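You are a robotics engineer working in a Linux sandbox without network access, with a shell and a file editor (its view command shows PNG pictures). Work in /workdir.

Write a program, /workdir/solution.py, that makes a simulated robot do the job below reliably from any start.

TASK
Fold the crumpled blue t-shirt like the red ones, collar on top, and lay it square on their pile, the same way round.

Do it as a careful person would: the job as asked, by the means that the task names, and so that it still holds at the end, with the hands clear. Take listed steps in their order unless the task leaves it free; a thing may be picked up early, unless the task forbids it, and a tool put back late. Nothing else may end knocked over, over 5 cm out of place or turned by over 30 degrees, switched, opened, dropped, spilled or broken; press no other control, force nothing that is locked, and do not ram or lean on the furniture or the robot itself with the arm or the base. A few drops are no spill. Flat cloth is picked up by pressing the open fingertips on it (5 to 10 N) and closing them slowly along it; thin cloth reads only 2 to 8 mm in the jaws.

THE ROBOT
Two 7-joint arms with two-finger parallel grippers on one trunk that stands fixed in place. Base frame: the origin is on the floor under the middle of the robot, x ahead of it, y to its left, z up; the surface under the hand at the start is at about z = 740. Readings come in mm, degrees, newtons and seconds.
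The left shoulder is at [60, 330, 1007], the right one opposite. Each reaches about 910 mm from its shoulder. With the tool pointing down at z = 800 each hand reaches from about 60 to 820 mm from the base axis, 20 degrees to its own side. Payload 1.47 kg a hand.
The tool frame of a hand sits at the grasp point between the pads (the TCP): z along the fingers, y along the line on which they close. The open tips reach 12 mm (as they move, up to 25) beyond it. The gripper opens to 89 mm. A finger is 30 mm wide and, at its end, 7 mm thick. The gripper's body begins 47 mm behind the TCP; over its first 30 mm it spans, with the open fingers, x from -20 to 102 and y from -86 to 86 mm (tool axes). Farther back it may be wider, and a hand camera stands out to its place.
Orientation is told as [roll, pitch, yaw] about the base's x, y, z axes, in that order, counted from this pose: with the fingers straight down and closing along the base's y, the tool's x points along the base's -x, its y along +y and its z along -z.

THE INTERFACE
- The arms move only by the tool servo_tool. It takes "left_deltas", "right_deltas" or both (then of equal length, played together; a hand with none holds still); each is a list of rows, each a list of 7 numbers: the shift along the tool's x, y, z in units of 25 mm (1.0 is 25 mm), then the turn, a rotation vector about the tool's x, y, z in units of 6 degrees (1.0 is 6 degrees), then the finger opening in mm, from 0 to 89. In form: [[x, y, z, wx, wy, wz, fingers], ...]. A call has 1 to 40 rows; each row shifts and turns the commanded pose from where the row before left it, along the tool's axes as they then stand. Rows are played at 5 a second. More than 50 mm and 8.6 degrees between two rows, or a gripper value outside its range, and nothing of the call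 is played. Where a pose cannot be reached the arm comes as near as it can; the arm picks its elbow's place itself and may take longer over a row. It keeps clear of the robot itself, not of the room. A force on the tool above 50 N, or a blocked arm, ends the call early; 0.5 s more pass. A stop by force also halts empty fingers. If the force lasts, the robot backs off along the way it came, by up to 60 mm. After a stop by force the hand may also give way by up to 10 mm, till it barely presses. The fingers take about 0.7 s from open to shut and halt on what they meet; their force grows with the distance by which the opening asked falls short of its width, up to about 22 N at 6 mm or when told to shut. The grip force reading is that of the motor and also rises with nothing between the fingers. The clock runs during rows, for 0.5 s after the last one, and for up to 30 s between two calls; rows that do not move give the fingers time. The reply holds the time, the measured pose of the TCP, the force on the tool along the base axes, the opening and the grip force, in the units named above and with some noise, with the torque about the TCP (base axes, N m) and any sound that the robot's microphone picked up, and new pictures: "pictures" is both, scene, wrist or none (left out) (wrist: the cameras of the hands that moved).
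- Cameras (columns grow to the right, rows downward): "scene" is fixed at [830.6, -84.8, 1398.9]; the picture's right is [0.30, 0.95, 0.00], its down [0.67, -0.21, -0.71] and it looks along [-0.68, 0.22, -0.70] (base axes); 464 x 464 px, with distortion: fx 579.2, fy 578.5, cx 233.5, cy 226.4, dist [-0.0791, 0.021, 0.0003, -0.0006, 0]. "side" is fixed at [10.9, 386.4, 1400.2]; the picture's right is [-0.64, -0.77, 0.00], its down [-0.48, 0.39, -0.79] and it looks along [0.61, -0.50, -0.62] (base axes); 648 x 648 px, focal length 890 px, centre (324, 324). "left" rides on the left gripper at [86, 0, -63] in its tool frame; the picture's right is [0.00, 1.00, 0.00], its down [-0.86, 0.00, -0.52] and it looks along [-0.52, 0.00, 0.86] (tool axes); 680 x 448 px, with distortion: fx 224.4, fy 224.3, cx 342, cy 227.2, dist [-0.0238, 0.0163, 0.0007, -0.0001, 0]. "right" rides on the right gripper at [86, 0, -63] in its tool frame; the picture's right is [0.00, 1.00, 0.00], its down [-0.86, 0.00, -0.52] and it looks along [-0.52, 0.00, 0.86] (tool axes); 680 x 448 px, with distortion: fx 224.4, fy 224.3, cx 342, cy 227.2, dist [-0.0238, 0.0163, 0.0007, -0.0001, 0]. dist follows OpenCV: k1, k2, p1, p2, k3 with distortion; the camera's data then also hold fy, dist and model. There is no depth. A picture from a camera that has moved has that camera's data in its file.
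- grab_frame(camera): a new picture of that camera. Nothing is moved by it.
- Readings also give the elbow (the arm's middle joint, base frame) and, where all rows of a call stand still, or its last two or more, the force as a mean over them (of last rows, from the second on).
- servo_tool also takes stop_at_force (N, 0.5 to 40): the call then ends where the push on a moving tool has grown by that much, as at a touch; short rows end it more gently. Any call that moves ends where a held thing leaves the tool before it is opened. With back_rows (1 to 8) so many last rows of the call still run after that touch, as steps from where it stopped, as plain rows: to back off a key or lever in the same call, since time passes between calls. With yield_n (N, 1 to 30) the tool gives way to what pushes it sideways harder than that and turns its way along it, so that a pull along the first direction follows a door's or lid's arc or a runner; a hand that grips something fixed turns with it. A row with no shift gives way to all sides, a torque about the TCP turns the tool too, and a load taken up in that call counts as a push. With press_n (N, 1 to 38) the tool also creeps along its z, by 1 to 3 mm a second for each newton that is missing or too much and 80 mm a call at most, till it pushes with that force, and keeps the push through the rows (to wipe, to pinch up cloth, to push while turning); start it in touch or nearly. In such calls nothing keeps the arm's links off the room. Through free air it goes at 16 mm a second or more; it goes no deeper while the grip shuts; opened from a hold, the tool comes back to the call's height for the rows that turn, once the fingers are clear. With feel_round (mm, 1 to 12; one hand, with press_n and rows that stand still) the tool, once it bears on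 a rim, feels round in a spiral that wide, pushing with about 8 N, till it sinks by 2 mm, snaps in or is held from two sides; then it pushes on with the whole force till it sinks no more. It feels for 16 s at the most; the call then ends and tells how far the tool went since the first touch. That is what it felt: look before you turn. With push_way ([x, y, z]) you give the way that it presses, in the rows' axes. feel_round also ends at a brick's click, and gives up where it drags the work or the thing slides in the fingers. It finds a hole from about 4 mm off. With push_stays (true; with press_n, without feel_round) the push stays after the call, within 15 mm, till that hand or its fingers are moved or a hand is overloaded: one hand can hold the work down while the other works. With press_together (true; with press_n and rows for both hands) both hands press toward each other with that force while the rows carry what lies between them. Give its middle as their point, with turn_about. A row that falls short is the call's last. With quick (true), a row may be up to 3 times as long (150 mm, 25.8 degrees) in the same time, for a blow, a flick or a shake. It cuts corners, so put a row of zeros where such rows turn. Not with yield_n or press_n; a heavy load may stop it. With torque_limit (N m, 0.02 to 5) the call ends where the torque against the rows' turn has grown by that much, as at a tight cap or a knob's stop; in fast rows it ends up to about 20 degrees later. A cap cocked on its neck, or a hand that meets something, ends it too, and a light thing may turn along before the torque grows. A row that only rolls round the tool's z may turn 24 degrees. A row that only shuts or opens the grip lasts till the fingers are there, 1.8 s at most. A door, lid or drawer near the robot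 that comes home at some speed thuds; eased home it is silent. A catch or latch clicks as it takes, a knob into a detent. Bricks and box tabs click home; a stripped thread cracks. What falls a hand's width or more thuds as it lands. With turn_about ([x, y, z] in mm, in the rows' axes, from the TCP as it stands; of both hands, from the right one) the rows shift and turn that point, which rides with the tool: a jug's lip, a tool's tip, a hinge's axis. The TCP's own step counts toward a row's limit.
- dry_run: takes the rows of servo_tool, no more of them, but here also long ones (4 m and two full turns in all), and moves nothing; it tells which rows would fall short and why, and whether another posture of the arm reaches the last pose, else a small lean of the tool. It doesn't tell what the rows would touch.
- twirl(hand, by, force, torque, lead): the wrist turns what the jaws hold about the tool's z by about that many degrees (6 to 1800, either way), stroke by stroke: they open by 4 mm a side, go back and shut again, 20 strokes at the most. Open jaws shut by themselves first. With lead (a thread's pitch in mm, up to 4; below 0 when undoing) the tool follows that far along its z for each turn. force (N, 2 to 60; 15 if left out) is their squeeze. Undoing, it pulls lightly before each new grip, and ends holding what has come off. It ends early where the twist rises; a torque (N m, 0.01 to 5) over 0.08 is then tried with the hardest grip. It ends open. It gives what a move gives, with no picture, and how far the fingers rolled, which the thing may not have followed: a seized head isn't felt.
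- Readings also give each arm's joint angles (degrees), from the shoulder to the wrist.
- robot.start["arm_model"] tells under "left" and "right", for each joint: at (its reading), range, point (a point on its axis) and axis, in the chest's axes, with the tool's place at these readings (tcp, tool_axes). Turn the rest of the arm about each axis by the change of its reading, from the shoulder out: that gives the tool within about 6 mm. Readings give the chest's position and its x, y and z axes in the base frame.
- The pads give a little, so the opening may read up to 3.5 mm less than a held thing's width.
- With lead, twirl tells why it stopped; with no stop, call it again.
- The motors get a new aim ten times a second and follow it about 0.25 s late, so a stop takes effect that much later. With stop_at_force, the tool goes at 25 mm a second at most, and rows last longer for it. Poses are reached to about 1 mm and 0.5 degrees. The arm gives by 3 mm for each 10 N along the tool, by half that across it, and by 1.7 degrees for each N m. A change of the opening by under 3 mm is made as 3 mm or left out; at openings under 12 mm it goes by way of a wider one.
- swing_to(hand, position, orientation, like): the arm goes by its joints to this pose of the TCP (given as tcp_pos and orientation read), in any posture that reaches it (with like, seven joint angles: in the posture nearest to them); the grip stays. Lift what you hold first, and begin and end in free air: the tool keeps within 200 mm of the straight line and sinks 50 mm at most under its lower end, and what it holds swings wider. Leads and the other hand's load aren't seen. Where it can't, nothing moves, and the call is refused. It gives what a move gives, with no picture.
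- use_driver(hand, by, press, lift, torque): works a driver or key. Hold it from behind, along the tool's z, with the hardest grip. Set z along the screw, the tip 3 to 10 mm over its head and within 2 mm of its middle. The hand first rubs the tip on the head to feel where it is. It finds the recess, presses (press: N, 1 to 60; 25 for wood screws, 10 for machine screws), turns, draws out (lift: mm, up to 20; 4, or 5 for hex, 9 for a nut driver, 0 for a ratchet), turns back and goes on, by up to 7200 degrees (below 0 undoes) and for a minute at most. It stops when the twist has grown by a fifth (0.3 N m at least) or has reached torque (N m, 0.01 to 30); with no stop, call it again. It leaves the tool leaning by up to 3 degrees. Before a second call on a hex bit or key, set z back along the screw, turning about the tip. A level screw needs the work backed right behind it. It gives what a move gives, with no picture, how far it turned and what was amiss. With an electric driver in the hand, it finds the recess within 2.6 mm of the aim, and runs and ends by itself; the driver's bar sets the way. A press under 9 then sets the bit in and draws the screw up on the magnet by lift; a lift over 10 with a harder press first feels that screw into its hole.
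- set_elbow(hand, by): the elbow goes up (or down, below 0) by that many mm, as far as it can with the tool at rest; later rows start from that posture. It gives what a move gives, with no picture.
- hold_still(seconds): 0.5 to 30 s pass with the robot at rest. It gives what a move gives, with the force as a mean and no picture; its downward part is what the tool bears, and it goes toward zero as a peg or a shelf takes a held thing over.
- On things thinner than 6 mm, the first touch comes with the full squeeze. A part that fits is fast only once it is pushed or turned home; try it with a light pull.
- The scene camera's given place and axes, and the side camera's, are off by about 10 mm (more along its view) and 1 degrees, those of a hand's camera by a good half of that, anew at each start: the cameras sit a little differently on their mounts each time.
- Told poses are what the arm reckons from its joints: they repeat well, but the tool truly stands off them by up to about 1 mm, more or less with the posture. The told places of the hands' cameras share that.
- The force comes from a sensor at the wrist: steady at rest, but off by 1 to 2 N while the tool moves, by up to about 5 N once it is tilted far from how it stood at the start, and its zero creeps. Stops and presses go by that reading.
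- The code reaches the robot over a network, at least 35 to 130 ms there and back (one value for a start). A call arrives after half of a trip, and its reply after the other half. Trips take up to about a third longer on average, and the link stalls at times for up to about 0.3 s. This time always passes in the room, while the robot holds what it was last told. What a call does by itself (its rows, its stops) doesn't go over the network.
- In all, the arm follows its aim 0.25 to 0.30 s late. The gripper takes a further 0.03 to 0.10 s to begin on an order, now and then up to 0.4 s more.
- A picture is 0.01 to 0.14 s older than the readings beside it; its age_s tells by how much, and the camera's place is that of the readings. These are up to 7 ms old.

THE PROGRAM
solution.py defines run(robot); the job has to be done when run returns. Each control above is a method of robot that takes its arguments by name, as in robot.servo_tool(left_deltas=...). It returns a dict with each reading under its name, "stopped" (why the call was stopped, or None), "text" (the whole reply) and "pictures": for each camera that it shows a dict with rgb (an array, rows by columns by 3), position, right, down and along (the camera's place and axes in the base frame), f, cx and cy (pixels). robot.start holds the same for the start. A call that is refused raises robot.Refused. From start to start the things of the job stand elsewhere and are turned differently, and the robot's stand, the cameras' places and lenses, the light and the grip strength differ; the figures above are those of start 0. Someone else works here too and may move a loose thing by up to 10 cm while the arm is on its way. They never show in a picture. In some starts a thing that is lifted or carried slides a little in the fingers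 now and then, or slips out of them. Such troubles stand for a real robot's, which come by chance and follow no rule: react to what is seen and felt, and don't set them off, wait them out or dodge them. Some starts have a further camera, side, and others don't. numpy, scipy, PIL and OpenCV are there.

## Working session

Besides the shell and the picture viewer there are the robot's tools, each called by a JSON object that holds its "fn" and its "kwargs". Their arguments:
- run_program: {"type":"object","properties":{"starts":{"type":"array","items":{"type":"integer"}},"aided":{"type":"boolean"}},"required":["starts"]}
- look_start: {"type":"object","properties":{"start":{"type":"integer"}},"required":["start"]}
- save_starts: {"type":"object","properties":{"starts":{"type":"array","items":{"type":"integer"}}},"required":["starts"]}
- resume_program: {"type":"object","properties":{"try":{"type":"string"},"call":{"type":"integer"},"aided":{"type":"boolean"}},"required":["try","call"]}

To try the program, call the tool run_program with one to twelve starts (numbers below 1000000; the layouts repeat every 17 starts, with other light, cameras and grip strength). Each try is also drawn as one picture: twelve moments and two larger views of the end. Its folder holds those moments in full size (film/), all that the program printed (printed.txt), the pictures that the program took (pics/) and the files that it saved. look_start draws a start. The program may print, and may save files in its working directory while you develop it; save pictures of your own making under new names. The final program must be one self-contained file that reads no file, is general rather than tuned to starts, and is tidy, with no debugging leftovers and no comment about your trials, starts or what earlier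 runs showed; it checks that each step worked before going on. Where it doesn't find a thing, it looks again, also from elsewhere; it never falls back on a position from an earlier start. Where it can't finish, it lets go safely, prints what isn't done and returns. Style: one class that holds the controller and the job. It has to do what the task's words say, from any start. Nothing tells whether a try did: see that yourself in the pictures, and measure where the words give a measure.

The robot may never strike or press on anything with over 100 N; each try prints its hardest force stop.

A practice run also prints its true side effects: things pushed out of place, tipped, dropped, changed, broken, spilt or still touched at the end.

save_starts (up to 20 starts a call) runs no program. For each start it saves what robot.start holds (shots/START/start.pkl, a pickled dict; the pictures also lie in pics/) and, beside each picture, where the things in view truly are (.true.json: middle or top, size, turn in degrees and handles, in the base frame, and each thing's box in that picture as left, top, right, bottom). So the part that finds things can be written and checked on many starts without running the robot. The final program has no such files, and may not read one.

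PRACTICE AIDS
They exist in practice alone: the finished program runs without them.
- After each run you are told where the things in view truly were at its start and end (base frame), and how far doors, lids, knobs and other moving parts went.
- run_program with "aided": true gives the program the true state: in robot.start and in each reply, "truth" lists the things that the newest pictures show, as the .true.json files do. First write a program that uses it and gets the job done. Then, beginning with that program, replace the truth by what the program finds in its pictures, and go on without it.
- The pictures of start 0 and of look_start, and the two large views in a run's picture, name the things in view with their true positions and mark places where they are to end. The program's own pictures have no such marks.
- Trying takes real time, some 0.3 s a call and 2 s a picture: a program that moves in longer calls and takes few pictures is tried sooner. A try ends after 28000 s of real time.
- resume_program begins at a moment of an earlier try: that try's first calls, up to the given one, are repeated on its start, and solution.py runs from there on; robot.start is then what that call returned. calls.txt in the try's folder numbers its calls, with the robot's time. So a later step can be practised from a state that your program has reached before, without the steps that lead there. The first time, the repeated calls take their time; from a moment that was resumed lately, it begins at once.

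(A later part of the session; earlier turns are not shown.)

View /workdir/v/m.png

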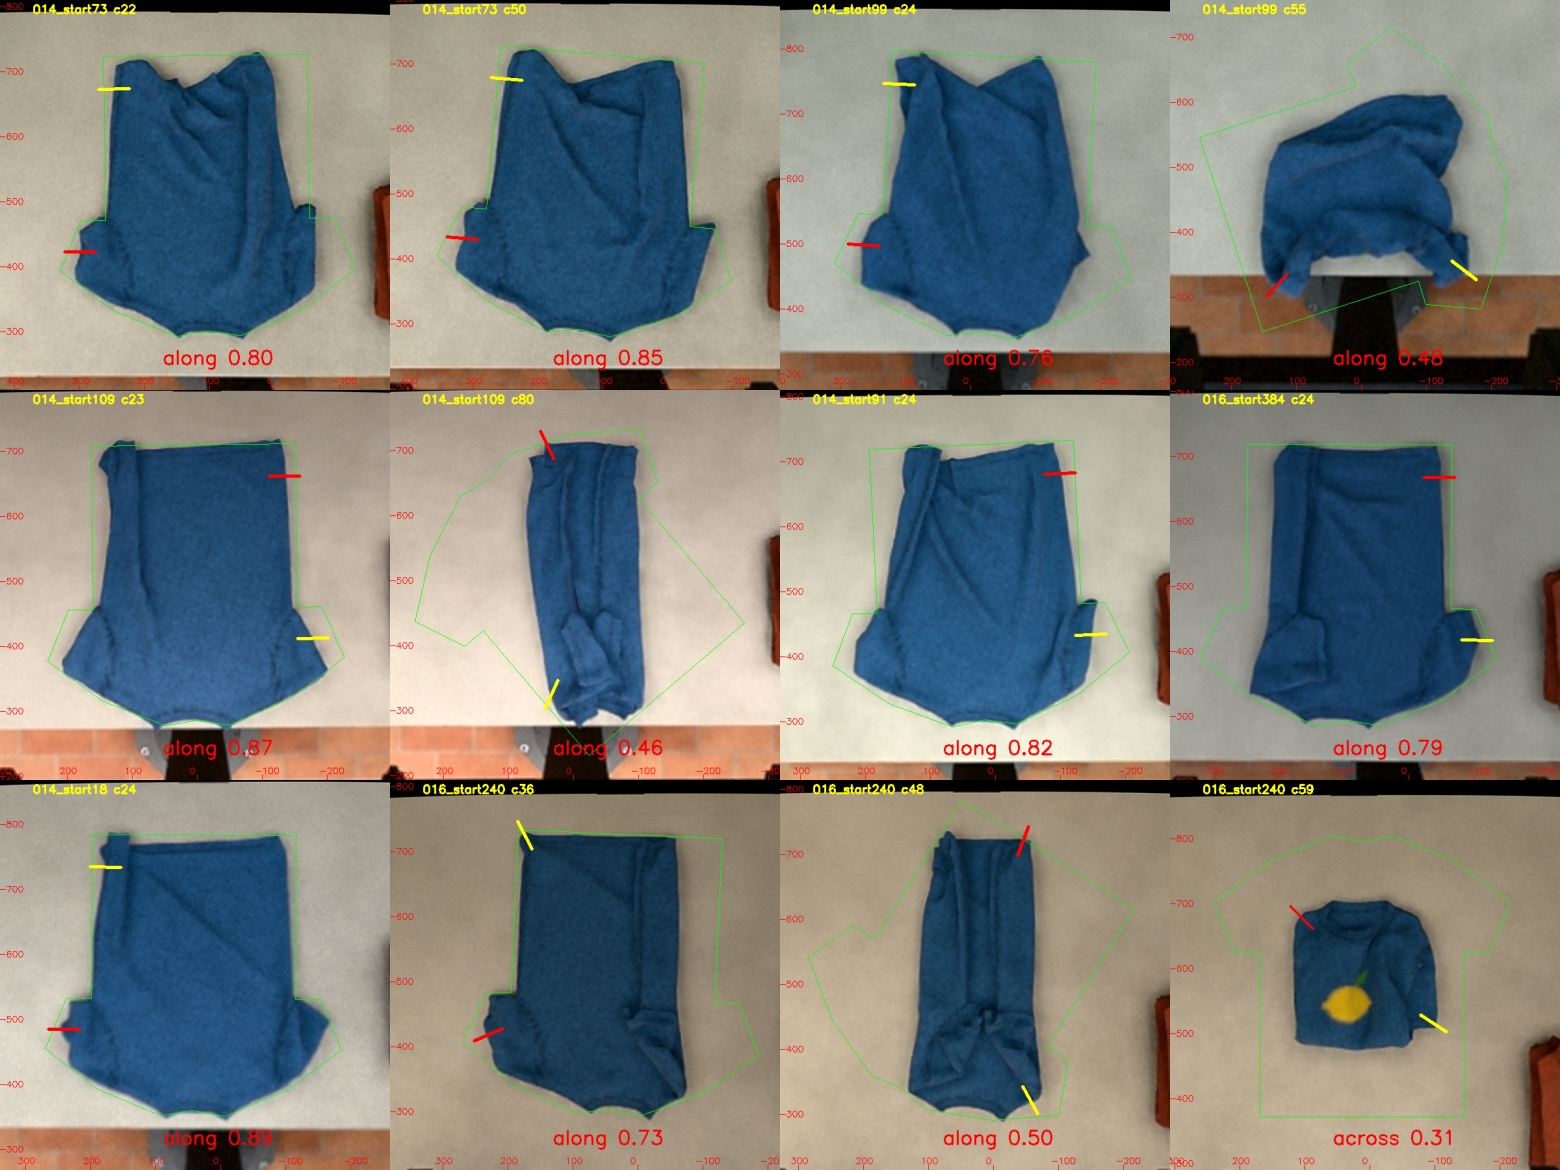

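```bash
cd /workdir && ls && wc -l src/* && cat src/a_head.py src/b_ctrl.py
```

```text
e.py
e1.py
e2.py
e3.py
e4.py
e5.py
e6.py
e7.py
e8.py
e9.py
ed.py
final.py
lib.py
m.py
mk.sh
mock.py
mont.py
old
orth.py
pics
runs
shots
solution.py
src
start0
t1.py
t10.py
t11.py
t12.py
t2.py
t3.py
t4.py
t5.py
t6.py
t7.py
t8.py
t9.py
v
v1.py
w.py
  102 src/a_head.py
  260 src/b_ctrl.py
  180 src/c_see.py
  264 src/d_spread.py
   91 src/dev.py
  276 src/e_fold.py
 1173 total
"""Spread out a crumpled t-shirt, fold it like those on the pile and lay it on top of them.

Lengths are in mm and angles in degrees, in the base frame. A pose is the array
[x, y, z, heading, lean_x, lean_y, opening]: the point between the fingertips, the way
in which the hand's camera stands out, the way and angle by which the wrist leans from
upright, and the opening of the fingers.
"""
from types import SimpleNamespace

import cv2
import numpy as np
from scipy import ndimage
from scipy.optimize import least_squares, minimize
from scipy.spatial.transform import Rotation

SIDE = {'left': 1, 'right': -1}
OTHER = {'left': 'right', 'right': 'left'}
SHOULDER = {hand: np.array([60.0, 330.0 * side, 1007.0]) for hand, side in SIDE.items()}
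TABLE = 740.0
TIP = 24.5                  # the nearly shut fingertips lie this far beyond the TCP
REACH = 632.0               # greatest span from the shoulder to the wrist
CAMERA = np.array([86.0, 0.0, -63.0])
FINGER_MARKS = np.array([[14, -48.8, 12], [-14.8, -44.7, 12], [14, 48.8, 12], [-14.8, 44.7, 12]])

FAST = dict(step=110, turn=22, quick=True)
STEADY = dict(step=44, turn=8)
GENTLE = dict(step=32, turn=8)

CELL = 2.0                  # plan views: columns run along x, rows along y
CORNER = np.array([100.0, -1100.0])
GRID = CORNER + CELL * np.stack(np.meshgrid(np.arange(500), np.arange(1000)), -1)

# Half the outline of the flat shirt: (from the hem toward the collar, from the middle outward).
HALF_OUTLINE = [(0, 157), (252, 157), (252, 195), (330, 228), (392, 145), (432, 49), (424, 0)]
OUTLINE = np.array(HALF_OUTLINE + [(v, -u) for v, u in HALF_OUTLINE[-2::-1]], float)
LENGTH = 432.0

ATTEMPTS = 4                # times that the shirt is spread and folded, at the most
LAYS = 10                   # times that it is hung and laid in one spreading, at the most


def unit(vector):
    return np.asarray(vector, float) / np.linalg.norm(vector)


def way(angle):
    return np.array([np.cos(np.radians(angle)), np.sin(np.radians(angle))])


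def angle_of(vector):
    return np.degrees(np.arctan2(vector[1], vector[0]))


def left_of(vector):
    return np.array([-vector[1], vector[0]])


def wrap(angle, turn=360):
    return (angle + turn / 2) % turn - turn / 2


def tool_frame(pose):
    """The TCP and the tool's axes (as columns) at a pose."""
    turn = Rotation.from_rotvec([-pose[5], pose[4], 0], degrees=True)
    axes = (turn * Rotation.from_euler('z', pose[3], degrees=True)).as_matrix() * [1, -1, -1]
    return pose[:3] - TIP * axes[:, 2], axes


def project(picture, points):
    """Pixels of base-frame points; (-9, -9) for those far outside the picture."""
    ray = (points - picture['position']) @ np.array([picture[k] for k in ('right', 'down', 'along')]).T
    x, y = (ray[..., k] / np.maximum(ray[..., 2], 1.0) for k in (0, 1))
    k1, k2, p1, p2, k3 = picture.get('dist', (0, 0, 0, 0, 0))
    r2 = x * x + y * y
    gain = 1 + r2 * (k1 + r2 * (k2 + r2 * k3))
    column = picture['cx'] + picture['f'] * (x * gain + 2 * p1 * x * y + p2 * (r2 + 2 * x * x))
    row = picture['cy'] + picture.get('fy', picture['f']) * (y * gain + 2 * p2 * x * y + p1 * (r2 + 2 * y * y))
    return np.where((r2 < 4)[..., None], np.stack([column, row], -1), -9.0)


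def remounted(picture, error):
    """The picture with its camera shifted and turned by error, given in the camera's axes."""
    axes = np.array([picture[k] for k in ('right', 'down', 'along')]).T
    right, down, along = (axes @ Rotation.from_rotvec(error[3:], degrees=True).as_matrix()).T
    return dict(picture, position=picture['position'] + axes @ error[:3], right=right, down=down, along=along)


def largest_patch(mask):
    labels, count = ndimage.label(mask)
    return labels == 1 + np.argmax(np.bincount(labels.ravel())[1:]) if count else mask


def area(mask):
    return mask.sum() * CELL ** 2


def mask_at(mask, points):
    """The values of a plan view's mask at points of the table."""
    cells = np.moveaxis((points - CORNER) / CELL, -1, 0)[::-1]
    return ndimage.map_coordinates(mask.astype(np.float32), cells, order=1) > 0.5


class ShirtFolder:
    """Drives both arms and does the job."""

    def __init__(self, robot):
        self.robot = robot
        self.now = robot.start
        self.aim = {hand: self.measured(hand, 89.0) for hand in SIDE}
        self.mount = {hand: np.zeros(6) for hand in SIDE}
        self.pile = None
        self.table_edge = None
        self.free_side = 1      # side of the pile on which the work is done; 1 is the left
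        self.middle = 0.0       # y of the working place beside the pile
        self.collar_x = None    # x of the collar when the shirt lies ready to be folded
        self.slack = 0          # by how much the checks are eased in later attempts

    # ------------------------------------------------------------------ moving

    def measured(self, hand, opening):
        """The pose that the newest readings tell."""
        tcp = np.array(self.now[hand + '_tcp_pos'], float)
        axes = Rotation.from_euler('xyz', self.now[hand + '_orientation'], degrees=True).as_matrix() * [-1, 1, -1]
        back = -axes[:, 2]
        lean = back[:2] / max(np.linalg.norm(back[:2]), 1e-9) * np.degrees(np.arccos(np.clip(back[2], -1, 1)))
        heading = angle_of(Rotation.from_rotvec([lean[1], -lean[0], 0], degrees=True).apply(axes[:, 0]))
        wound = angle_of(tcp - SHOULDER[hand]) + SIDE[hand] * self.now[hand + '_joint angles'][6]
        return np.r_[tcp + TIP * axes[:, 2], wound + wrap(heading - wound), lean, opening]

    def force(self, hand):
        return np.array(self.now[hand + '_wrist_force'], float)

    def holds(self, hand):
        return self.aim[hand][6] == 0 and 1.8 < self.now[hand + '_gripper_width'] < 30

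    @staticmethod
    def in_reach(hand, pose):
        tcp, axes = tool_frame(pose)
        wrist = tcp - 247 * axes[:, 2] - SHOULDER[hand]
        along = wrist @ axes[:, 2]
        return np.hypot(along, np.sqrt(max(wrist @ wrist - along ** 2, 0)) - 76) < REACH

    @staticmethod
    def pose(point, height, heading, lean=(0, 0), opening=0):
        """The pose whose lowest fingertip corner is at that height over the table."""
        pose = np.r_[point, TABLE + height, heading, lean, opening].astype(float)
        pose[2] += 14 * abs(tool_frame(pose)[1][2, 0])
        return pose

    def reaching(self, hand, point, height, heading, lean=(0, 0), opening=0):
        """Like pose, with the wrist leaning toward its shoulder as far as the reach asks."""
        home = unit(SHOULDER[hand][:2] - point)
        for extra in range(0, 80, 2):
            pose = self.pose(point, height, heading, lean + extra * home, opening)
            if self.in_reach(hand, pose) or np.linalg.norm(pose[4:6]) > (66 if height < 150 else 80):
                break
        return pose

    def shifted(self, hand, shift, opening=None):
        """The hand's pose after a shift, leaning as far as the reach then asks."""
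        pose = self.aim[hand]
        height = pose[2] - self.pose(pose[:2], 0, pose[3], pose[4:6])[2]
        return self.reaching(hand, pose[:2] + shift[:2], height + shift[2], pose[3], pose[4:6],
                             pose[6] if opening is None else opening)

    def play(self, tracks, pressing=False, **options):
        """Play one pose a row. True if the hands got to the last one."""
        for first in range(0, len(next(iter(tracks.values()))), 40):
            rows = {}
            for hand, track in tracks.items():
                rows[hand + '_deltas'] = []
                tcp, axes = tool_frame(self.aim[hand])
                for pose in track[first:first + 40]:
                    next_tcp, next_axes = tool_frame(pose)
                    turn = Rotation.from_matrix(axes.T @ next_axes).as_rotvec(degrees=True)
                    rows[hand + '_deltas'].append(np.r_[(next_tcp - tcp) @ axes / 25, turn / 6, pose[6]].tolist())
                    tcp, axes = next_tcp, next_axes
            self.now = self.robot.servo_tool(**rows, **options)
            arrived = not self.now['stopped']
            for hand, track in tracks.items():
                told = track[first:first + 40][-1]
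                off = self.measured(hand, told[6]) - told
                if self.now['stopped'] or np.abs(off).max() > (15 if pressing else 4):
                    self.aim[hand] = told + off
                else:
                    self.aim[hand] = told if pressing else told + 0.6 * off
                arrived = arrived and np.abs(off).max() < 20
            if not arrived:
                return False
        return True

    def go(self, ways, step, turn, **options):
        """Move through waypoints, the hands in step with each other."""
        count = max(len(poses) for poses in ways.values())
        ways = {hand: np.array([self.aim[hand]] + poses + poses[-1:] * (count - len(poses)))
                for hand, poses in ways.items()}
        tracks = {hand: [] for hand in ways}
        for k in range(count):
            legs = [poses[k + 1] - poses[k] for poses in ways.values()]
            rows = max(max(np.linalg.norm(leg[:3]) / step, np.linalg.norm(leg[3:6]) / turn) for leg in legs)
            rows = max(1, int(np.ceil(rows)))
            for hand, poses in ways.items():
                part = np.linspace(poses[k], poses[k + 1], rows + 1)[1:]
                part[:, 6] = poses[k + 1][6]
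                tracks[hand] += list(part)
        return self.play(tracks, **options)

    def unwind(self):
        """Swing an empty arm back into its plain posture if its joints have wound up against each other."""
        joints = {hand: self.now[hand + '_joint angles'] for hand in SIDE}
        wound = [hand for hand in SIDE if max(abs(joints[hand][2]), abs(joints[hand][4])) > 70 or joints[hand][5] < 0]
        if wound:
            self.go({hand: [self.clear_of_table(hand), self.parked(hand)] for hand in SIDE}, **FAST)
        for hand in wound:
            tcp = tool_frame(self.parked(hand))[0]
            turn = float(-SIDE[hand] * angle_of(tcp - SHOULDER[hand]))
            try:
                self.now = self.robot.swing_to(hand=hand, position=tcp.tolist(), orientation=[0, 0, 180],
                                               like=[turn, -27, 0, 133, 0, 74, turn])
            except self.robot.Refused:
                continue
            self.aim[hand] = self.measured(hand, self.aim[hand][6])

    def clear_of_table(self, hand, height=130):
        return self.shifted(hand, [0, 0, max(0, TABLE + height - self.aim[hand][2])])

    def parked(self, hand):
        return self.pose([400, np.clip(self.middle + 370 * SIDE[hand], -620, 620)], 260, 0, opening=89)

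    def view_pose(self, hand, point):
        """The pose from which the hand's camera has about 600 mm of table round the point in view."""
        for extra in range(40):
            tilt = 14 + min(extra, 12)
            camera = np.r_[point[0] + 12 - 11 * (tilt - 14), point[1], TABLE + 530]
            camera += 12 * max(0, extra - 12) * unit(SHOULDER[hand] - camera)
            pose = np.array([0, 0, 0, 0, -tilt, 0, 89.0])
            tcp, axes = tool_frame(pose)
            pose[:3] = camera - tcp - axes @ CAMERA
            if self.in_reach(hand, pose):
                break
        return pose

    # ------------------------------------------------------------------ gripping

    def off_pile(self, points):
        """How far points lie outside the pile's outline; below 0 inside it."""
        along = way(self.pile.angle)
        local = np.abs((points - self.pile.centre) @ np.array([along, left_of(along)]).T)
        return (local - [self.pile.length / 2 + 6, self.pile.width / 2 + 6]).max(-1)

    def grip_posture(self, hand, spot, roll=4):
        """Heading and lean with which the fingers close across the spot's edge, the outer one lowest; or None.

        The hand tilts about its closing line where the spot is far; if that is not
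        enough, the closing line gives way.
        """
        if self.off_pile(spot.edge + np.outer([28, -spot.depth], spot.out)).min() < 0:
            return None
        near = angle_of(spot.edge - SHOULDER[hand][:2]) if spot.heading is None else spot.heading
        square = near + wrap(angle_of(spot.out) + 90 - near, 180)
        options = [(abs(swing - spot.swing) + 0.7 * (tilt - spot.tilt) + 0.6 * more, swing, tilt, more)
                   for swing in range(-70, 71, 10) for tilt in range(spot.tilt, 57, 4) for more in (0, 8, 16)]
        for _, swing, tilt, more in sorted(options):
            across = left_of(way(square + swing))
            lean = -tilt * way(square + swing) + min(roll + more, 24) * across * np.sign(across @ spot.out)
            if self.in_reach(hand, self.pose(spot.edge + (22 - spot.depth) * spot.out, 0, square + swing, lean)):
                return square + swing, lean
        return None

    def find_edge(self, hand, spot, within=25):
        """The spot's edge as the hand's newest picture shows it; None if it isn't there any more."""
        steps = np.arange(-within - 20.0, within + 21)
        points = spot.edge + steps[:, None, None] * spot.out + np.linspace(-12, 12, 13)[:, None] * left_of(spot.out)
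        blue = self.colours(self.now['pictures'][hand], hand, points, spot.thick).blue
        inside = np.nonzero(blue.sum(1) >= 3)[0]
        if len(inside) == 0 or abs(steps[inside[-1]]) > within:
            return None
        return spot.edge + steps[inside[-1]] * spot.out

    def pinch(self, spots, width=48):
        """Take the cloth by its edge, one spot for each hand. True if every hand holds it.

        The inner finger pins the cloth at the spot's depth while the outer one slides in
        along the table and turns the edge up.
        """
        postures = {hand: self.grip_posture(hand, spot, np.degrees(spot.thick / width)) for hand, spot in spots.items()}
        if not all(postures.values()):
            return False

        def at(hand, opening, height):
            spot, (heading, lean) = spots[hand], postures[hand]
            axes = tool_frame(self.pose(spot.edge, 0, heading, lean))[1]
            outward = axes[:, 1] * np.sign(axes[:2, 1] @ spot.out)
            point = spot.edge - spot.depth * spot.out + outward[:2] * opening / 2
            point = point + axes[:2, 0] * np.clip(56 * axes[2, 0], -14, 14)
            return self.pose(point, height + abs(outward[2]) * opening / 2, heading, lean, opening)

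        self.unwind()
        ways = {}
        for hand in SIDE:
            if hand in spots:
                hover = at(hand, width, 75)
                beside = self.reaching(hand, hover[:2] + [0, 70 * SIDE[hand]], 145, hover[3], hover[4:6], width)
                ways[hand] = [self.clear_of_table(hand), beside, hover]
            else:
                ways[hand] = [self.clear_of_table(hand), self.parked(hand)]
        if not self.go(ways, **FAST, pictures='wrist'):
            return False
        for hand, spot in spots.items():
            edge = self.find_edge(hand, spot)
            if edge is None:
                return False
            overhang = self.table_edge + 4 - (edge + (width - spot.depth) * spot.out)[0]
            spot.edge = edge + [max(overhang, 0), 0]

        idle = {hand: self.force(hand)[2] for hand in spots}
        low = {hand: -1.5 for hand in spots}
        tracks = {hand: [at(hand, width, height) for height in (50, 24, 8, 1, -1.5, -1.5)] for hand in spots}
        for _ in range(5):
            if not self.play(tracks, pressing=True):
                return False
            light = [hand for hand in spots if self.force(hand)[2] - idle[hand] < 3]
            if not light:
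                break
            for hand in light:
                low[hand] -= 1.2
            tracks = {hand: [at(hand, width, low[hand])] for hand in spots}
        shares = np.r_[np.linspace(1, 0, 5), 0]
        tracks = {hand: [np.r_[at(hand, width * ahead, low[hand] + (1 - ahead) ** 2 * spot.ease)[:6], width * share]
                         for share, ahead in zip(shares, np.r_[shares[1:], 0])] for hand, spot in spots.items()}
        return self.play(tracks, pressing=True) and all(self.holds(hand) for hand in spots)

    def grab(self, hand, point):
        """Feel down onto the cloth at the point and pinch up what lies there. True if the hand holds it."""
        def at(height):
            return self.reaching(hand, point, height, angle_of(point - SHOULDER[hand][:2]), opening=56)

        self.unwind()
        other = OTHER[hand]
        if not self.go({hand: [self.clear_of_table(hand, 170), at(170), at(100)],
                        other: [self.clear_of_table(other), self.parked(other)]}, **FAST):
            return False
        self.go({hand: [at(-8)]}, step=10, turn=8, stop_at_force=4)
        self.play({hand: [np.r_[self.aim[hand][:6], opening] for opening in (56, 56, 48, 40, 32, 24, 16, 0, 0)]}, press_n=8)
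        return self.holds(hand)

    def let_go(self):
        """Open the fingers that are shut and take the hands up."""
        ways = {hand: [self.shifted(hand, [0, 0, 2], 40), self.shifted(hand, [0, 0, 6], 40),
                       self.shifted(hand, [0, 0, 70], 40)] for hand in SIDE if self.aim[hand][6] == 0}
        if ways:
            self.go(ways, **STEADY)

    @staticmethod
    def spot(edge, out, depth=26, thick=3, heading=None, swing=0, tilt=0, ease=1):
        """A place to grip: a point of the edge, the way out from the cloth, and the posture wished for.

        The inner finger is set down depth inside the edge, and the hand rises by ease as it shuts.
        """
        return SimpleNamespace(edge=edge, out=unit(out), depth=depth, thick=thick,
                               heading=heading, swing=swing, tilt=tilt, ease=ease)
```

```bash
cd /workdir && cat src/c_see.py
```

```text
    # ------------------------------------------------------------------ seeing

    def calibrate(self, hand, picture):
        """Find how the camera sits on its mount from where it sees the open fingertips."""
        zoom, origin = 4, np.array([int(picture['cx']) - 190, int(picture['cy']) + 15])
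        crop = picture['rgb'][origin[1]:origin[1] + 130, origin[0]:origin[0] + 380].max(2).astype(np.float32)
        light = cv2.resize(crop, None, fx=zoom, fy=zoom, interpolation=cv2.INTER_CUBIC)
        black = np.percentile(light, 8)
        darker = light < (ndimage.maximum_filter(light, 6 * zoom + 1) + black) / 2
        marks = []
        for side in (-1, 1):
            finger = largest_patch((light < black + 22) & (side * (np.arange(380 * zoom) - 190 * zoom) > 0))
            rows, columns = np.nonzero(finger | darker & ndimage.maximum_filter(finger, 3 * zoom + 1))
            if len(rows) == 0:
                return False
            end = rows < rows.min() + 65 * zoom
            inmost = (side * columns[end]).min()
            marks += [(columns[rows < rows.min() + 2 * zoom].mean(), rows.min()),
                      (side * inmost, rows[end & (side * columns < inmost + 1.5 * zoom)].mean())]
        marks = (np.array(marks) + 0.5) / zoom - 0.5 + origin
        tcp, axes = tool_frame(self.measured(hand, 89))
        weight = np.array([[1.5, 2.5], [2.5, 0.75]] * 2)
        fit = least_squares(lambda error: np.r_[
            ((project(remounted(picture, error), tcp + FINGER_MARKS @ axes.T) - marks) * weight).ravel(),
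            error / [4, 4, 8, 0.6, 0.6, 0.6]], np.zeros(6))
        if fit.cost < 20:
            self.mount[hand] = fit.x
        return fit.cost < 20

    def colours(self, picture, hand, points, height):
        """What colour the picture shows at points that lie that high over the table."""
        rgb = cv2.GaussianBlur(picture['rgb'], (3, 3), 0).astype(np.float32)
        pale = rgb[::4, ::4].reshape(-1, 3)
        pale = pale[(pale.max(1) > 60) & (pale.min(1) > 0.66 * pale.max(1))]
        if len(pale):
            rgb *= 150 / np.median(pale, 0)
        points = np.concatenate([points, np.full(points.shape[:2] + (1,), TABLE + height)], -1)
        pixels = project(remounted(picture, self.mount[hand]), points).astype(np.float32)
        r, g, b = np.moveaxis(cv2.remap(rgb, pixels, None, cv2.INTER_LINEAR), -1, 0)
        bright = np.maximum(np.maximum(r, g), b)
        return SimpleNamespace(
            blue=(b - r > 0.22 * (b + r + 20)) & (b > 1.05 * g),
            red=(r - g > 0.22 * (r + g + 20)) & (r > 1.9 * b),
            yellow=(g - b > 0.42 * (g + b + 20)) & (r > g) & (g > 0.66 * r),
            bare=(bright > 75) & (np.minimum(np.minimum(r, g), b) > 0.78 * bright),
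            seen=bright > 0)

    def shirt_in(self, picture, hand, height=4):
        """The blue shirt in plan view, or None."""
        plan = self.colours(picture, hand, GRID, height)
        mask = largest_patch(ndimage.binary_opening(plan.blue))
        if area(mask) < 8000:
            return None
        yellow = plan.yellow & ndimage.maximum_filter(mask, 21)
        mask |= ndimage.binary_closing(mask | yellow, iterations=3) & ndimage.maximum_filter(yellow, 9)
        mask = largest_patch(ndimage.binary_fill_holes(mask))
        rim = cv2.findContours(mask.astype(np.uint8), cv2.RETR_EXTERNAL, cv2.CHAIN_APPROX_NONE)[0][0]
        return SimpleNamespace(mask=mask, rim=CORNER + CELL * rim[:, 0], centre=GRID[mask].mean(0),
                               face_up=area(yellow) > 120, mark=GRID[yellow].mean(0) if yellow.any() else None,
                               whole=not (ndimage.binary_dilation(mask, iterations=3) & ~plan.seen).any())

    def picture_of(self, point):
        """A picture from above by the nearer hand, with the other one out of the way."""
        hand = 'left' if point[1] > 0 else 'right'
        for _ in range(3):
            self.unwind()
            if self.go({each: [self.clear_of_table(each), self.view_pose(each, point) if each == hand else self.parked(each)]
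                        for each in SIDE}, **FAST):
                break
        return self.robot.grab_frame(camera=hand)['pictures'][hand], hand

    def look(self, point, height=4):
        """Look down on the shirt, which is thought to be near the point."""
        guesses = [point + shift for shift in ((0, 0), (0, 300), (0, -300), (-150, 0), (150, 0))]
        for attempt in range(5):
            point = guesses.pop(0)
            picture, hand = self.picture_of(point)
            if self.follow_pile(picture, hand, 35):
                self.choose_place()
            shirt = self.shirt_in(picture, hand, height)
            if shirt is not None:
                middle = (shirt.rim.min(0) + shirt.rim.max(0)) / 2
                if attempt > 1 or shirt.whole and np.abs(middle - point).max() < 130:
                    return shirt
                guesses.insert(0, middle)
        raise RuntimeError('the blue shirt is not to be seen')

    def print_in(self, picture, hand):
        """Place, turn and size of the yellow print on the pile, or None."""
        plan = self.colours(picture, hand, GRID, 41)
        mask = largest_patch(plan.yellow & ndimage.binary_fill_holes(plan.red | ~plan.seen)
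                             & ndimage.maximum_filter(plan.red, 21))
        mask = ndimage.binary_fill_holes(mask)
        if not 2000 < area(mask) < 5000:
            return None
        (xx, xy), (_, yy) = np.cov(GRID[mask].T)
        return SimpleNamespace(centre=GRID[mask].mean(0), angle=angle_of([xx - yy, 2 * xy]) / 2, area=area(mask))

    def pile_in(self, picture, hand):
        """The pile of red shirts: its middle, the way its collar points and its print, or None."""
        mark = self.print_in(picture, hand)
        if mark is None:
            return None
        plan = self.colours(picture, hand, GRID, 34)
        near = np.linalg.norm(GRID - mark.centre, axis=-1) < 230
        mask = largest_patch(ndimage.binary_opening(ndimage.binary_fill_holes(plan.red & near), iterations=4))
        if not 30000 < area(mask) < 52000:
            return None
        centre, size, turn = cv2.minAreaRect(GRID[mask].astype(np.float32))
        offset = np.array(centre) - mark.centre
        angle = angle_of(offset) + wrap(turn - angle_of(offset), 90)
        return SimpleNamespace(centre=mark.centre + (offset @ way(angle)) * way(angle), angle=angle, mark=mark,
                               length=max(size), width=min(size))

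    def follow_pile(self, picture, hand, least):
        """Take note if the picture shows that the pile's print has moved by more than least. True if so."""
        mark, pile = self.print_in(picture, hand), self.pile
        if mark is None or mark.area < 0.85 * pile.mark.area or np.linalg.norm(mark.centre - pile.mark.centre) < least:
            return False
        pile.angle += wrap(mark.angle - pile.mark.angle, 180)
        pile.centre = mark.centre + np.linalg.norm(pile.centre - pile.mark.centre) * way(pile.angle)
        pile.mark = mark
        return True

    def edge_in(self, picture, hand, y):
        """x of the table's near edge, or None."""
        xs = np.arange(self.pile.centre[0] + 100, 60, -2.0)
        points = np.stack(np.meshgrid(xs, y + np.arange(-150.0, 151, 10)), -1)
        plan = self.colours(picture, hand, points, 0)
        off = ~(plan.bare | plan.blue) & plan.seen
        beyond = np.nonzero(ndimage.minimum_filter1d(off.mean(0), 9, origin=-4) > 0.7)[0]
        return xs[beyond[0]] if len(beyond) else None

    @staticmethod
    def match_outline(shirt):
        """Lay the flat shirt's outline over what is seen: overlap (0 to 1), hem middle, way to the collar."""
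        points = GRID[::3, ::3][shirt.mask[::3, ::3]]
        pattern = np.zeros((480, 480), np.uint8)
        cv2.fillPoly(pattern, [np.round(OUTLINE + [20, 240]).astype(np.int32)], 1)
        smooth = cv2.GaussianBlur(pattern.astype(np.float32), (0, 0), 4)
        middle = np.argwhere(pattern)[:, 1].mean() - 20

        def miss(guess):
            along = way(guess[2])
            local = (points - guess[:2]) @ np.array([left_of(along), along]).T + [240, 20]
            both = ndimage.map_coordinates(smooth, local.T, order=1).sum() * (3 * CELL) ** 2
            return -both / (pattern.sum() + area(shirt.mask) - both)

        guesses = sorted((np.r_[shirt.centre - middle * way(turn), turn] for turn in range(0, 360, 12)), key=miss)
        best = min((minimize(miss, guess, method='Nelder-Mead', options=dict(
            initial_simplex=guess + np.vstack([np.zeros(3), np.diag([20, 20, 5])]), xatol=0.5, fatol=1e-3))
            for guess in guesses[:6]), key=lambda result: result.fun)
        return SimpleNamespace(overlap=-best.fun, hem=best.x[:2], along=way(best.x[2]))

    @staticmethod
    def profile(shirt, origin, along):
        """The shirt's edges in a frame with v from origin along that way and u to the left of it.

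        sides(a, b) gives the two outermost u for each v from a to b, ends(a, b) the two
        outermost v for each u from a to b; they are 0 where there is no cloth.
        """
        v, u = np.meshgrid(np.arange(-150.0, 600), np.arange(-320.0, 321))
        cloth = mask_at(shirt.mask, origin + v[..., None] * along + u[..., None] * left_of(along))

        def extremes(values, axis, first):
            table = np.array([np.where(cloth, values, 1e4).min(axis), np.where(cloth, values, -1e4).max(axis)])
            table[:, ~cloth.any(axis)] = 0
            return lambda a, b: table[:, int(a) - first:int(b) - first + 1]

        return SimpleNamespace(sides=extremes(u, 0, -150), ends=extremes(v, 1, -320),
                               at=lambda v, u: origin + v * along + u * left_of(along))

    @staticmethod
    def extreme(shirt, out):
        """The point of the shirt that lies farthest out that way."""
        depth = shirt.rim @ out
        front = shirt.rim[depth > depth.max() - 5]
        front = front[np.linalg.norm(front - shirt.rim[depth.argmax()], axis=1) < 45].mean(0)
        return front + (depth.max() - front @ out) * out
```

```bash
cd /workdir && cat src/d_spread.py
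```

```text
    # ------------------------------------------------------------------ spreading out

    def survey(self):
        """Set up the cameras, find the pile and choose the working place. Gives where the shirt is."""
        pictures = self.now['pictures']
        uncalibrated = [hand for hand in SIDE if not self.calibrate(hand, pictures[hand])]
        shirts = [self.shirt_in(pictures[hand], hand, 20) for hand in SIDE]
        shirts = [shirt for shirt in shirts if shirt is not None]
        start = min(shirts, key=lambda shirt: area(shirt.mask)).centre if shirts else np.array([520.0, 0.0])
        self.middle = start[1]
        picture, hand = self.find_pile([start + shift for shift in ((-60, -380), (-60, -700), (-60, 380), (-60, 0))])
        for each in uncalibrated:
            self.calibrate(each, self.robot.grab_frame(camera=each)['pictures'][each])
        x, y = self.pile.centre
        self.free_side = 1 if start[1] > y else -1
        self.table_edge = self.edge_in(picture, hand, y + 300 * self.free_side) or x - 130
        self.collar_x = max(self.table_edge + 30, 295)
        self.choose_place()
        return start

    def find_pile(self, guesses):
        """Look down on the pile at the guessed places in turn. Gives the picture that shows it."""
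        for attempt in range(len(guesses) + 1):
            point = guesses.pop(0)
            picture, hand = self.picture_of(point)
            pile = self.pile_in(picture, hand)
            if pile is not None and (attempt > 1 or np.linalg.norm(pile.centre - point) < 170):
                self.pile = pile
                return picture, hand
            if pile is not None:
                guesses.insert(0, pile.centre)
            elif not guesses:
                break
        raise RuntimeError('the pile of red shirts is not to be seen')

    def beside_pile(self, y, least, most):
        """The y nearest to the given one that lies between least and most from the pile's middle, on the free side."""
        return self.pile.centre[1] + self.free_side * np.clip(self.free_side * (y - self.pile.centre[1]), least, most)

    def choose_place(self):
        """Work next to the pile, as nearly between the arms as its place allows."""
        self.middle = self.beside_pile(0, 372, 510)

    def place(self, x=LENGTH / 2):
        """The point of the working place that lies that far beyond the collar."""
        return np.array([self.collar_x + x, self.middle])

    def line(self):
        """Middle, bearing and length of the line from the right fingertips to the left ones."""
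        left, right = self.aim['left'][:2], self.aim['right'][:2]
        return (left + right) / 2, 90 + wrap(angle_of(left - right) - 90), np.linalg.norm(left - right)

    def abreast(self, stations, span, twist=None):
        """Waypoints for both hands, span apart, at stations of (middle, bearing of their line, height).

        With twist the hands turn along with their line; without it they face away from their shoulders.
        """
        ways = {hand: [] for hand in SIDE}
        for middle, bearing, height in stations:
            for hand, side in SIDE.items():
                point = middle + side * span / 2 * way(bearing)
                heading = angle_of(point - SHOULDER[hand][:2]) if twist is None else bearing - 90 + side * twist
                ways[hand].append(self.reaching(hand, point, height, heading))
        return ways

    def carry(self, ways, pace=STEADY, **options):
        """Move what is held. True if every hand got there and still holds it."""
        return self.go(ways, **pace, **options) and all(self.holds(hand) for hand in ways)

    def lift(self, middle, bearing, height, twist=None):
        """Lift the cloth in both hands to that place, a little slack between them."""
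        start, turn, span = self.line()
        count = 2 + int(abs(bearing - turn) // 30)
        stations = [(start + (middle - start) * k / count, turn + (bearing - turn) * k / count,
                     120 + (height - 120) * k / count) for k in range(1, count + 1)]
        ways = self.abreast(stations, max(0.88 * span, min(span, 170)), twist)
        return self.carry({hand: [self.shifted(hand, np.r_[0.06 * (start - self.aim[hand][:2]), 90])] + ways[hand]
                           for hand in SIDE})

    def stretch(self, most):
        """Draw the hands apart till the cloth between them is just taut."""
        _, bearing, span = self.line()
        apart = np.r_[way(bearing), 0]
        for _ in range(3):
            before = (self.force('right') - self.force('left')) @ apart / 2
            if self.go({hand: [self.shifted(hand, side * (most - span) / 2 * apart)] for hand, side in SIDE.items()},
                       step=5, turn=8, stop_at_force=1.8):
                break
            span = self.line()[2]
            if span > most - 10 or (self.force('right') - self.force('left')) @ apart / 2 - before > 0.7:
                break
            if not all(self.holds(hand) for hand in SIDE):
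                break
        return all(self.holds(hand) for hand in SIDE)

    def trail(self, hand):
        """Lift what one hand holds and trail it over the working place."""
        other = OTHER[hand]
        self.go({other: [self.shifted(other, [0, 0, 0], 60)] * 2 + [self.clear_of_table(other, 260)]}, **STEADY)
        self.go({other: [self.parked(other)], hand: [self.clear_of_table(hand, 420)]}, **STEADY)
        self.go({hand: [self.reaching(hand, self.place(x), height, angle_of(self.place(x) - SHOULDER[hand][:2]))
                        for x, height in ((330, 450), (300, 380), (30, 25))]}, **STEADY)

    def put_down(self):
        """Lay down whatever hangs from a hand, and let go."""
        hanging = [hand for hand in SIDE if self.holds(hand) and self.aim[hand][2] > TABLE + 70]
        if hanging:
            self.trail(hanging[0])
        self.let_go()

    def fetch(self, shirt):
        """Bring the shirt onto the working place by any part of it that one hand can get at."""
        points = GRID[::4, ::4][ndimage.binary_erosion(shirt.mask, iterations=12)[::4, ::4]]
        points = points[(np.abs(self.off_pile(points) - 25) > 60) & (points[:, 0] > self.table_edge + 30)]
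        for point in points[np.argsort(-np.linalg.norm(points - shirt.centre, axis=1))]:
            hand = 'left' if point[1] > 0 else 'right'
            if np.linalg.norm(point - SHOULDER[hand][:2]) < 800:
                if self.grab(hand, point):
                    self.trail(hand)
                return self.let_go()
        raise RuntimeError('the shirt lies out of reach')

    def lay_by_tips(self, spots, across=False):
        """Hang the shirt from two of its tips and trail it out. Gives the way in which it trails, or None.

        Laid across, its trailing corners end one behind the other, so that either hand can take either one.
        """
        high = self.place(190)
        if not (self.pinch(spots) and self.lift(high, np.clip(self.line()[1], 70, 110), 480) and self.stretch(520)):
            return None
        span, side = self.line()[2] - 16, self.free_side
        across = across and span < 340
        if across:
            x, y = max(self.table_edge + 85, 350) + span / 2, self.beside_pile(30 * side, 215, 520)
            stations = [((high + [x, y - 60 * side]) / 2, 90 + 40 * side, 490)]
            stations += [(np.array([x, y + on * side]), 90 + turn * side, height)
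                         for on, turn, height in ((-60, 80, 490), (40, 80, 420), (160, 78, 280), (280, 66, 140))]
        else:
            stations = [(self.place(x) + [0, 30 * side], 90, height)
                        for x, height in ((370, 460), (330, 350), (170, 210), (0, 140))]
        if not self.carry(self.abreast(stations, span)):
            return None
        self.let_go()
        return np.array([0.0, -side] if across else [1.0, 0.0])

    def lay_by_hem(self, spots):
        """Hang the shirt from its hem's corners and draw it out flat, the hem away from the robot. True if done."""
        if not (self.pinch(spots, 54) and self.lift(self.place(70), 90, 470, -10) and self.stretch(330)):
            return False
        span = min(self.line()[2] - 6, 282)
        path = ((-130, 450), (-130, 365), (-70, 340), (290, 70))
        ways = self.abreast([(self.place(x), 90, height) for x, height in path], span, -10)
        last = self.abreast([(self.place(LENGTH - 30), 90, 12)], span, -45)
        return self.carry({hand: ways[hand] + last[hand] for hand in SIDE}) and self.go(
            {hand: [self.shifted(hand, [out, out * side, up], 30) for out, up in ((0, 0), (3, 0), (22, 0), (34, 70))]
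             for hand, side in SIDE.items()}, **GENTLE)

    def hem_spots(self, shirt, hem_way):
        """Spots at the corners that point that way, shared out so that the shirt will be laid face down; or None."""
        spots = {}
        for hand, side in SIDE.items():
            out = unit(hem_way + side * (-1 if shirt.face_up else 1) * left_of(hem_way))
            spots[hand] = self.spot(self.extreme(shirt, out), out, depth=28)
        line = spots['left'].edge - spots['right'].edge
        bearing = 90 + wrap(angle_of(line) - 90)
        if not (170 < np.linalg.norm(line) < 370 and -20 < bearing < 200):
            return None
        for hand, side in SIDE.items():
            spots[hand].heading = bearing - 90 - 45 * side
        return spots

    @staticmethod
    def share_out(first, second):
        """Give each hand the spot that lies more to its side."""
        cost = [np.linalg.norm(a.edge - SHOULDER['left'][:2]) ** 2 + np.linalg.norm(b.edge - SHOULDER['right'][:2]) ** 2
                for a, b in ((first, second), (second, first))]
        return dict(zip(SIDE, (first, second) if cost[0] < cost[1] else (second, first)))

    def shoulder_spots(self, edges, along, apart):
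        return self.share_out(*(self.spot(edges.at(edges.ends(u - 10, u + 10)[1].max(), u), along, depth=24, ease=4)
                                for u in (-apart / 2, apart / 2)))

    def flank_spots(self, edges, along):
        """Spots at the hem and the sleeve of the side that lies more fully open."""
        breadths = np.abs(edges.sides(0, 340))
        row = int(breadths[:, 30:].mean(1).argmax())
        side = 2 * row - 1
        return self.share_out(*(self.spot(edges.at(v, side * breadths[row, v - 12:v + 13].max()), side * left_of(along), ease=3)
                                for v in (50, 300)))

    def tip_spots(self, shirt, far_apart):
        """Choices of spots at two tips of the shirt: its two ends, or neighbours about a hem's width apart."""
        hull = cv2.approxPolyDP(cv2.convexHull(shirt.rim.astype(np.float32)), 4 if far_apart else 22, True)[:, 0]
        if far_apart or len(hull) < 3:
            pairs = [max(((a, b) for a in hull for b in hull), key=lambda pair: np.linalg.norm(pair[0] - pair[1]))]
        else:
            pairs = sorted(zip(hull, np.roll(hull, 1, 0)), key=lambda pair: abs(np.linalg.norm(pair[0] - pair[1]) - 330))
        for pair in pairs[:3]:
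            outs = [unit(tip - shirt.centre) for tip in pair]
            near = [SimpleNamespace(rim=shirt.rim[np.linalg.norm(shirt.rim - tip, axis=1) < 40]) for tip in pair]
            if np.linalg.norm(pair[0] - pair[1]) > 170:
                yield self.share_out(*(self.spot(self.extreme(part, out), out, ease=2) for part, out in zip(near, outs)))

    def ways_to_lay(self, shirt, trailing, hem_laid):
        """The ways to hang and lay the shirt next, best first, as (how, spots).

        Hanging opens the folds that lie across the pull of its weight, so the shirt is
        taken by the edge opposite to the part that is folded.
        """
        fit = self.match_outline(shirt)
        if fit.overlap > 0.74:
            edges = self.profile(shirt, fit.hem, fit.along)
            if not hem_laid or shirt.face_up or fit.along[0] > -0.9:
                yield 'hem', self.hem_spots(shirt, -fit.along)
            elif np.diff(edges.sides(40, 200), axis=0).min() < 284:
                yield 'along', self.flank_spots(edges, fit.along)
            yield 'across' if shirt.face_up or fit.along[0] > 0 else 'along', self.shoulder_spots(edges, fit.along, 230)
        elif trailing is not None:
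            yield 'hem', self.hem_spots(shirt, trailing)
        bundle = area(shirt.mask) < 60000
        for far_apart in (bundle, not bundle):
            for spots in self.tip_spots(shirt, far_apart):
                yield 'across' if bundle else 'along', spots

    def lies_ready(self, shirt, slack):
        """Whether the shirt lies flat, face down and square on the working place, to within slack."""
        fit = self.match_outline(shirt)
        if shirt.face_up or fit.overlap < 0.84 or fit.along[0] > -0.98 or abs(fit.hem[1] - self.middle) > 70:
            return False
        edges = self.profile(shirt, *self.fold_axis(shirt))
        shortfalls = [284 - np.diff(edges.sides(40, 200), axis=0).min(), 410 - edges.ends(-80, 80).max(),
                      np.abs(edges.ends(-115, 115)[0]).max() - 25, 160 - np.abs(edges.sides(250, 340)).max(1).min()]
        return max(shortfalls) < slack and self.off_pile(shirt.rim).min() > 28

    def spread(self, point):
        """Get the shirt flat and face down with its collar toward the robot. Gives it as it then lies."""
        trailing, hem_lays, hem_laid, failures = None, 0, False, 0
        for _ in range(LAYS + 1):
            shirt = self.look(point)
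            if trailing is None and self.lies_ready(shirt, self.slack + 4 * max(hem_lays - 1, 0)):
                return shirt
            choices = (choice for choice in self.ways_to_lay(shirt, trailing, hem_laid)
                       if choice[1] and all(self.grip_posture(hand, spot) for hand, spot in choice[1].items()))
            how, spots = next(choices, (None, None))
            point = self.place()
            if how is None or failures > 1 or area(shirt.mask & (self.off_pile(GRID) < 0)) > 3000:
                self.fetch(shirt)
                trailing, hem_laid, failures = None, False, 0
                continue
            laid = self.lay_by_hem(spots) if how == 'hem' else self.lay_by_tips(spots, how == 'across')
            if laid is None or laid is False:
                if any(self.aim[hand][6] == 0 and self.aim[hand][2] > TABLE + 40 for hand in SIDE):
                    trailing, hem_laid = None, False
                else:
                    point = shirt.centre
                self.put_down()
                failures += 1
            elif how == 'hem':
                trailing, hem_lays, hem_laid, failures = None, hem_lays + 1, True, 0
            else:
                trailing, hem_laid, failures = laid, False, 0
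                point = np.array([point[0], self.line()[0][1] + 100 * trailing[1]])
        raise RuntimeError('the shirt could not be spread out')
```

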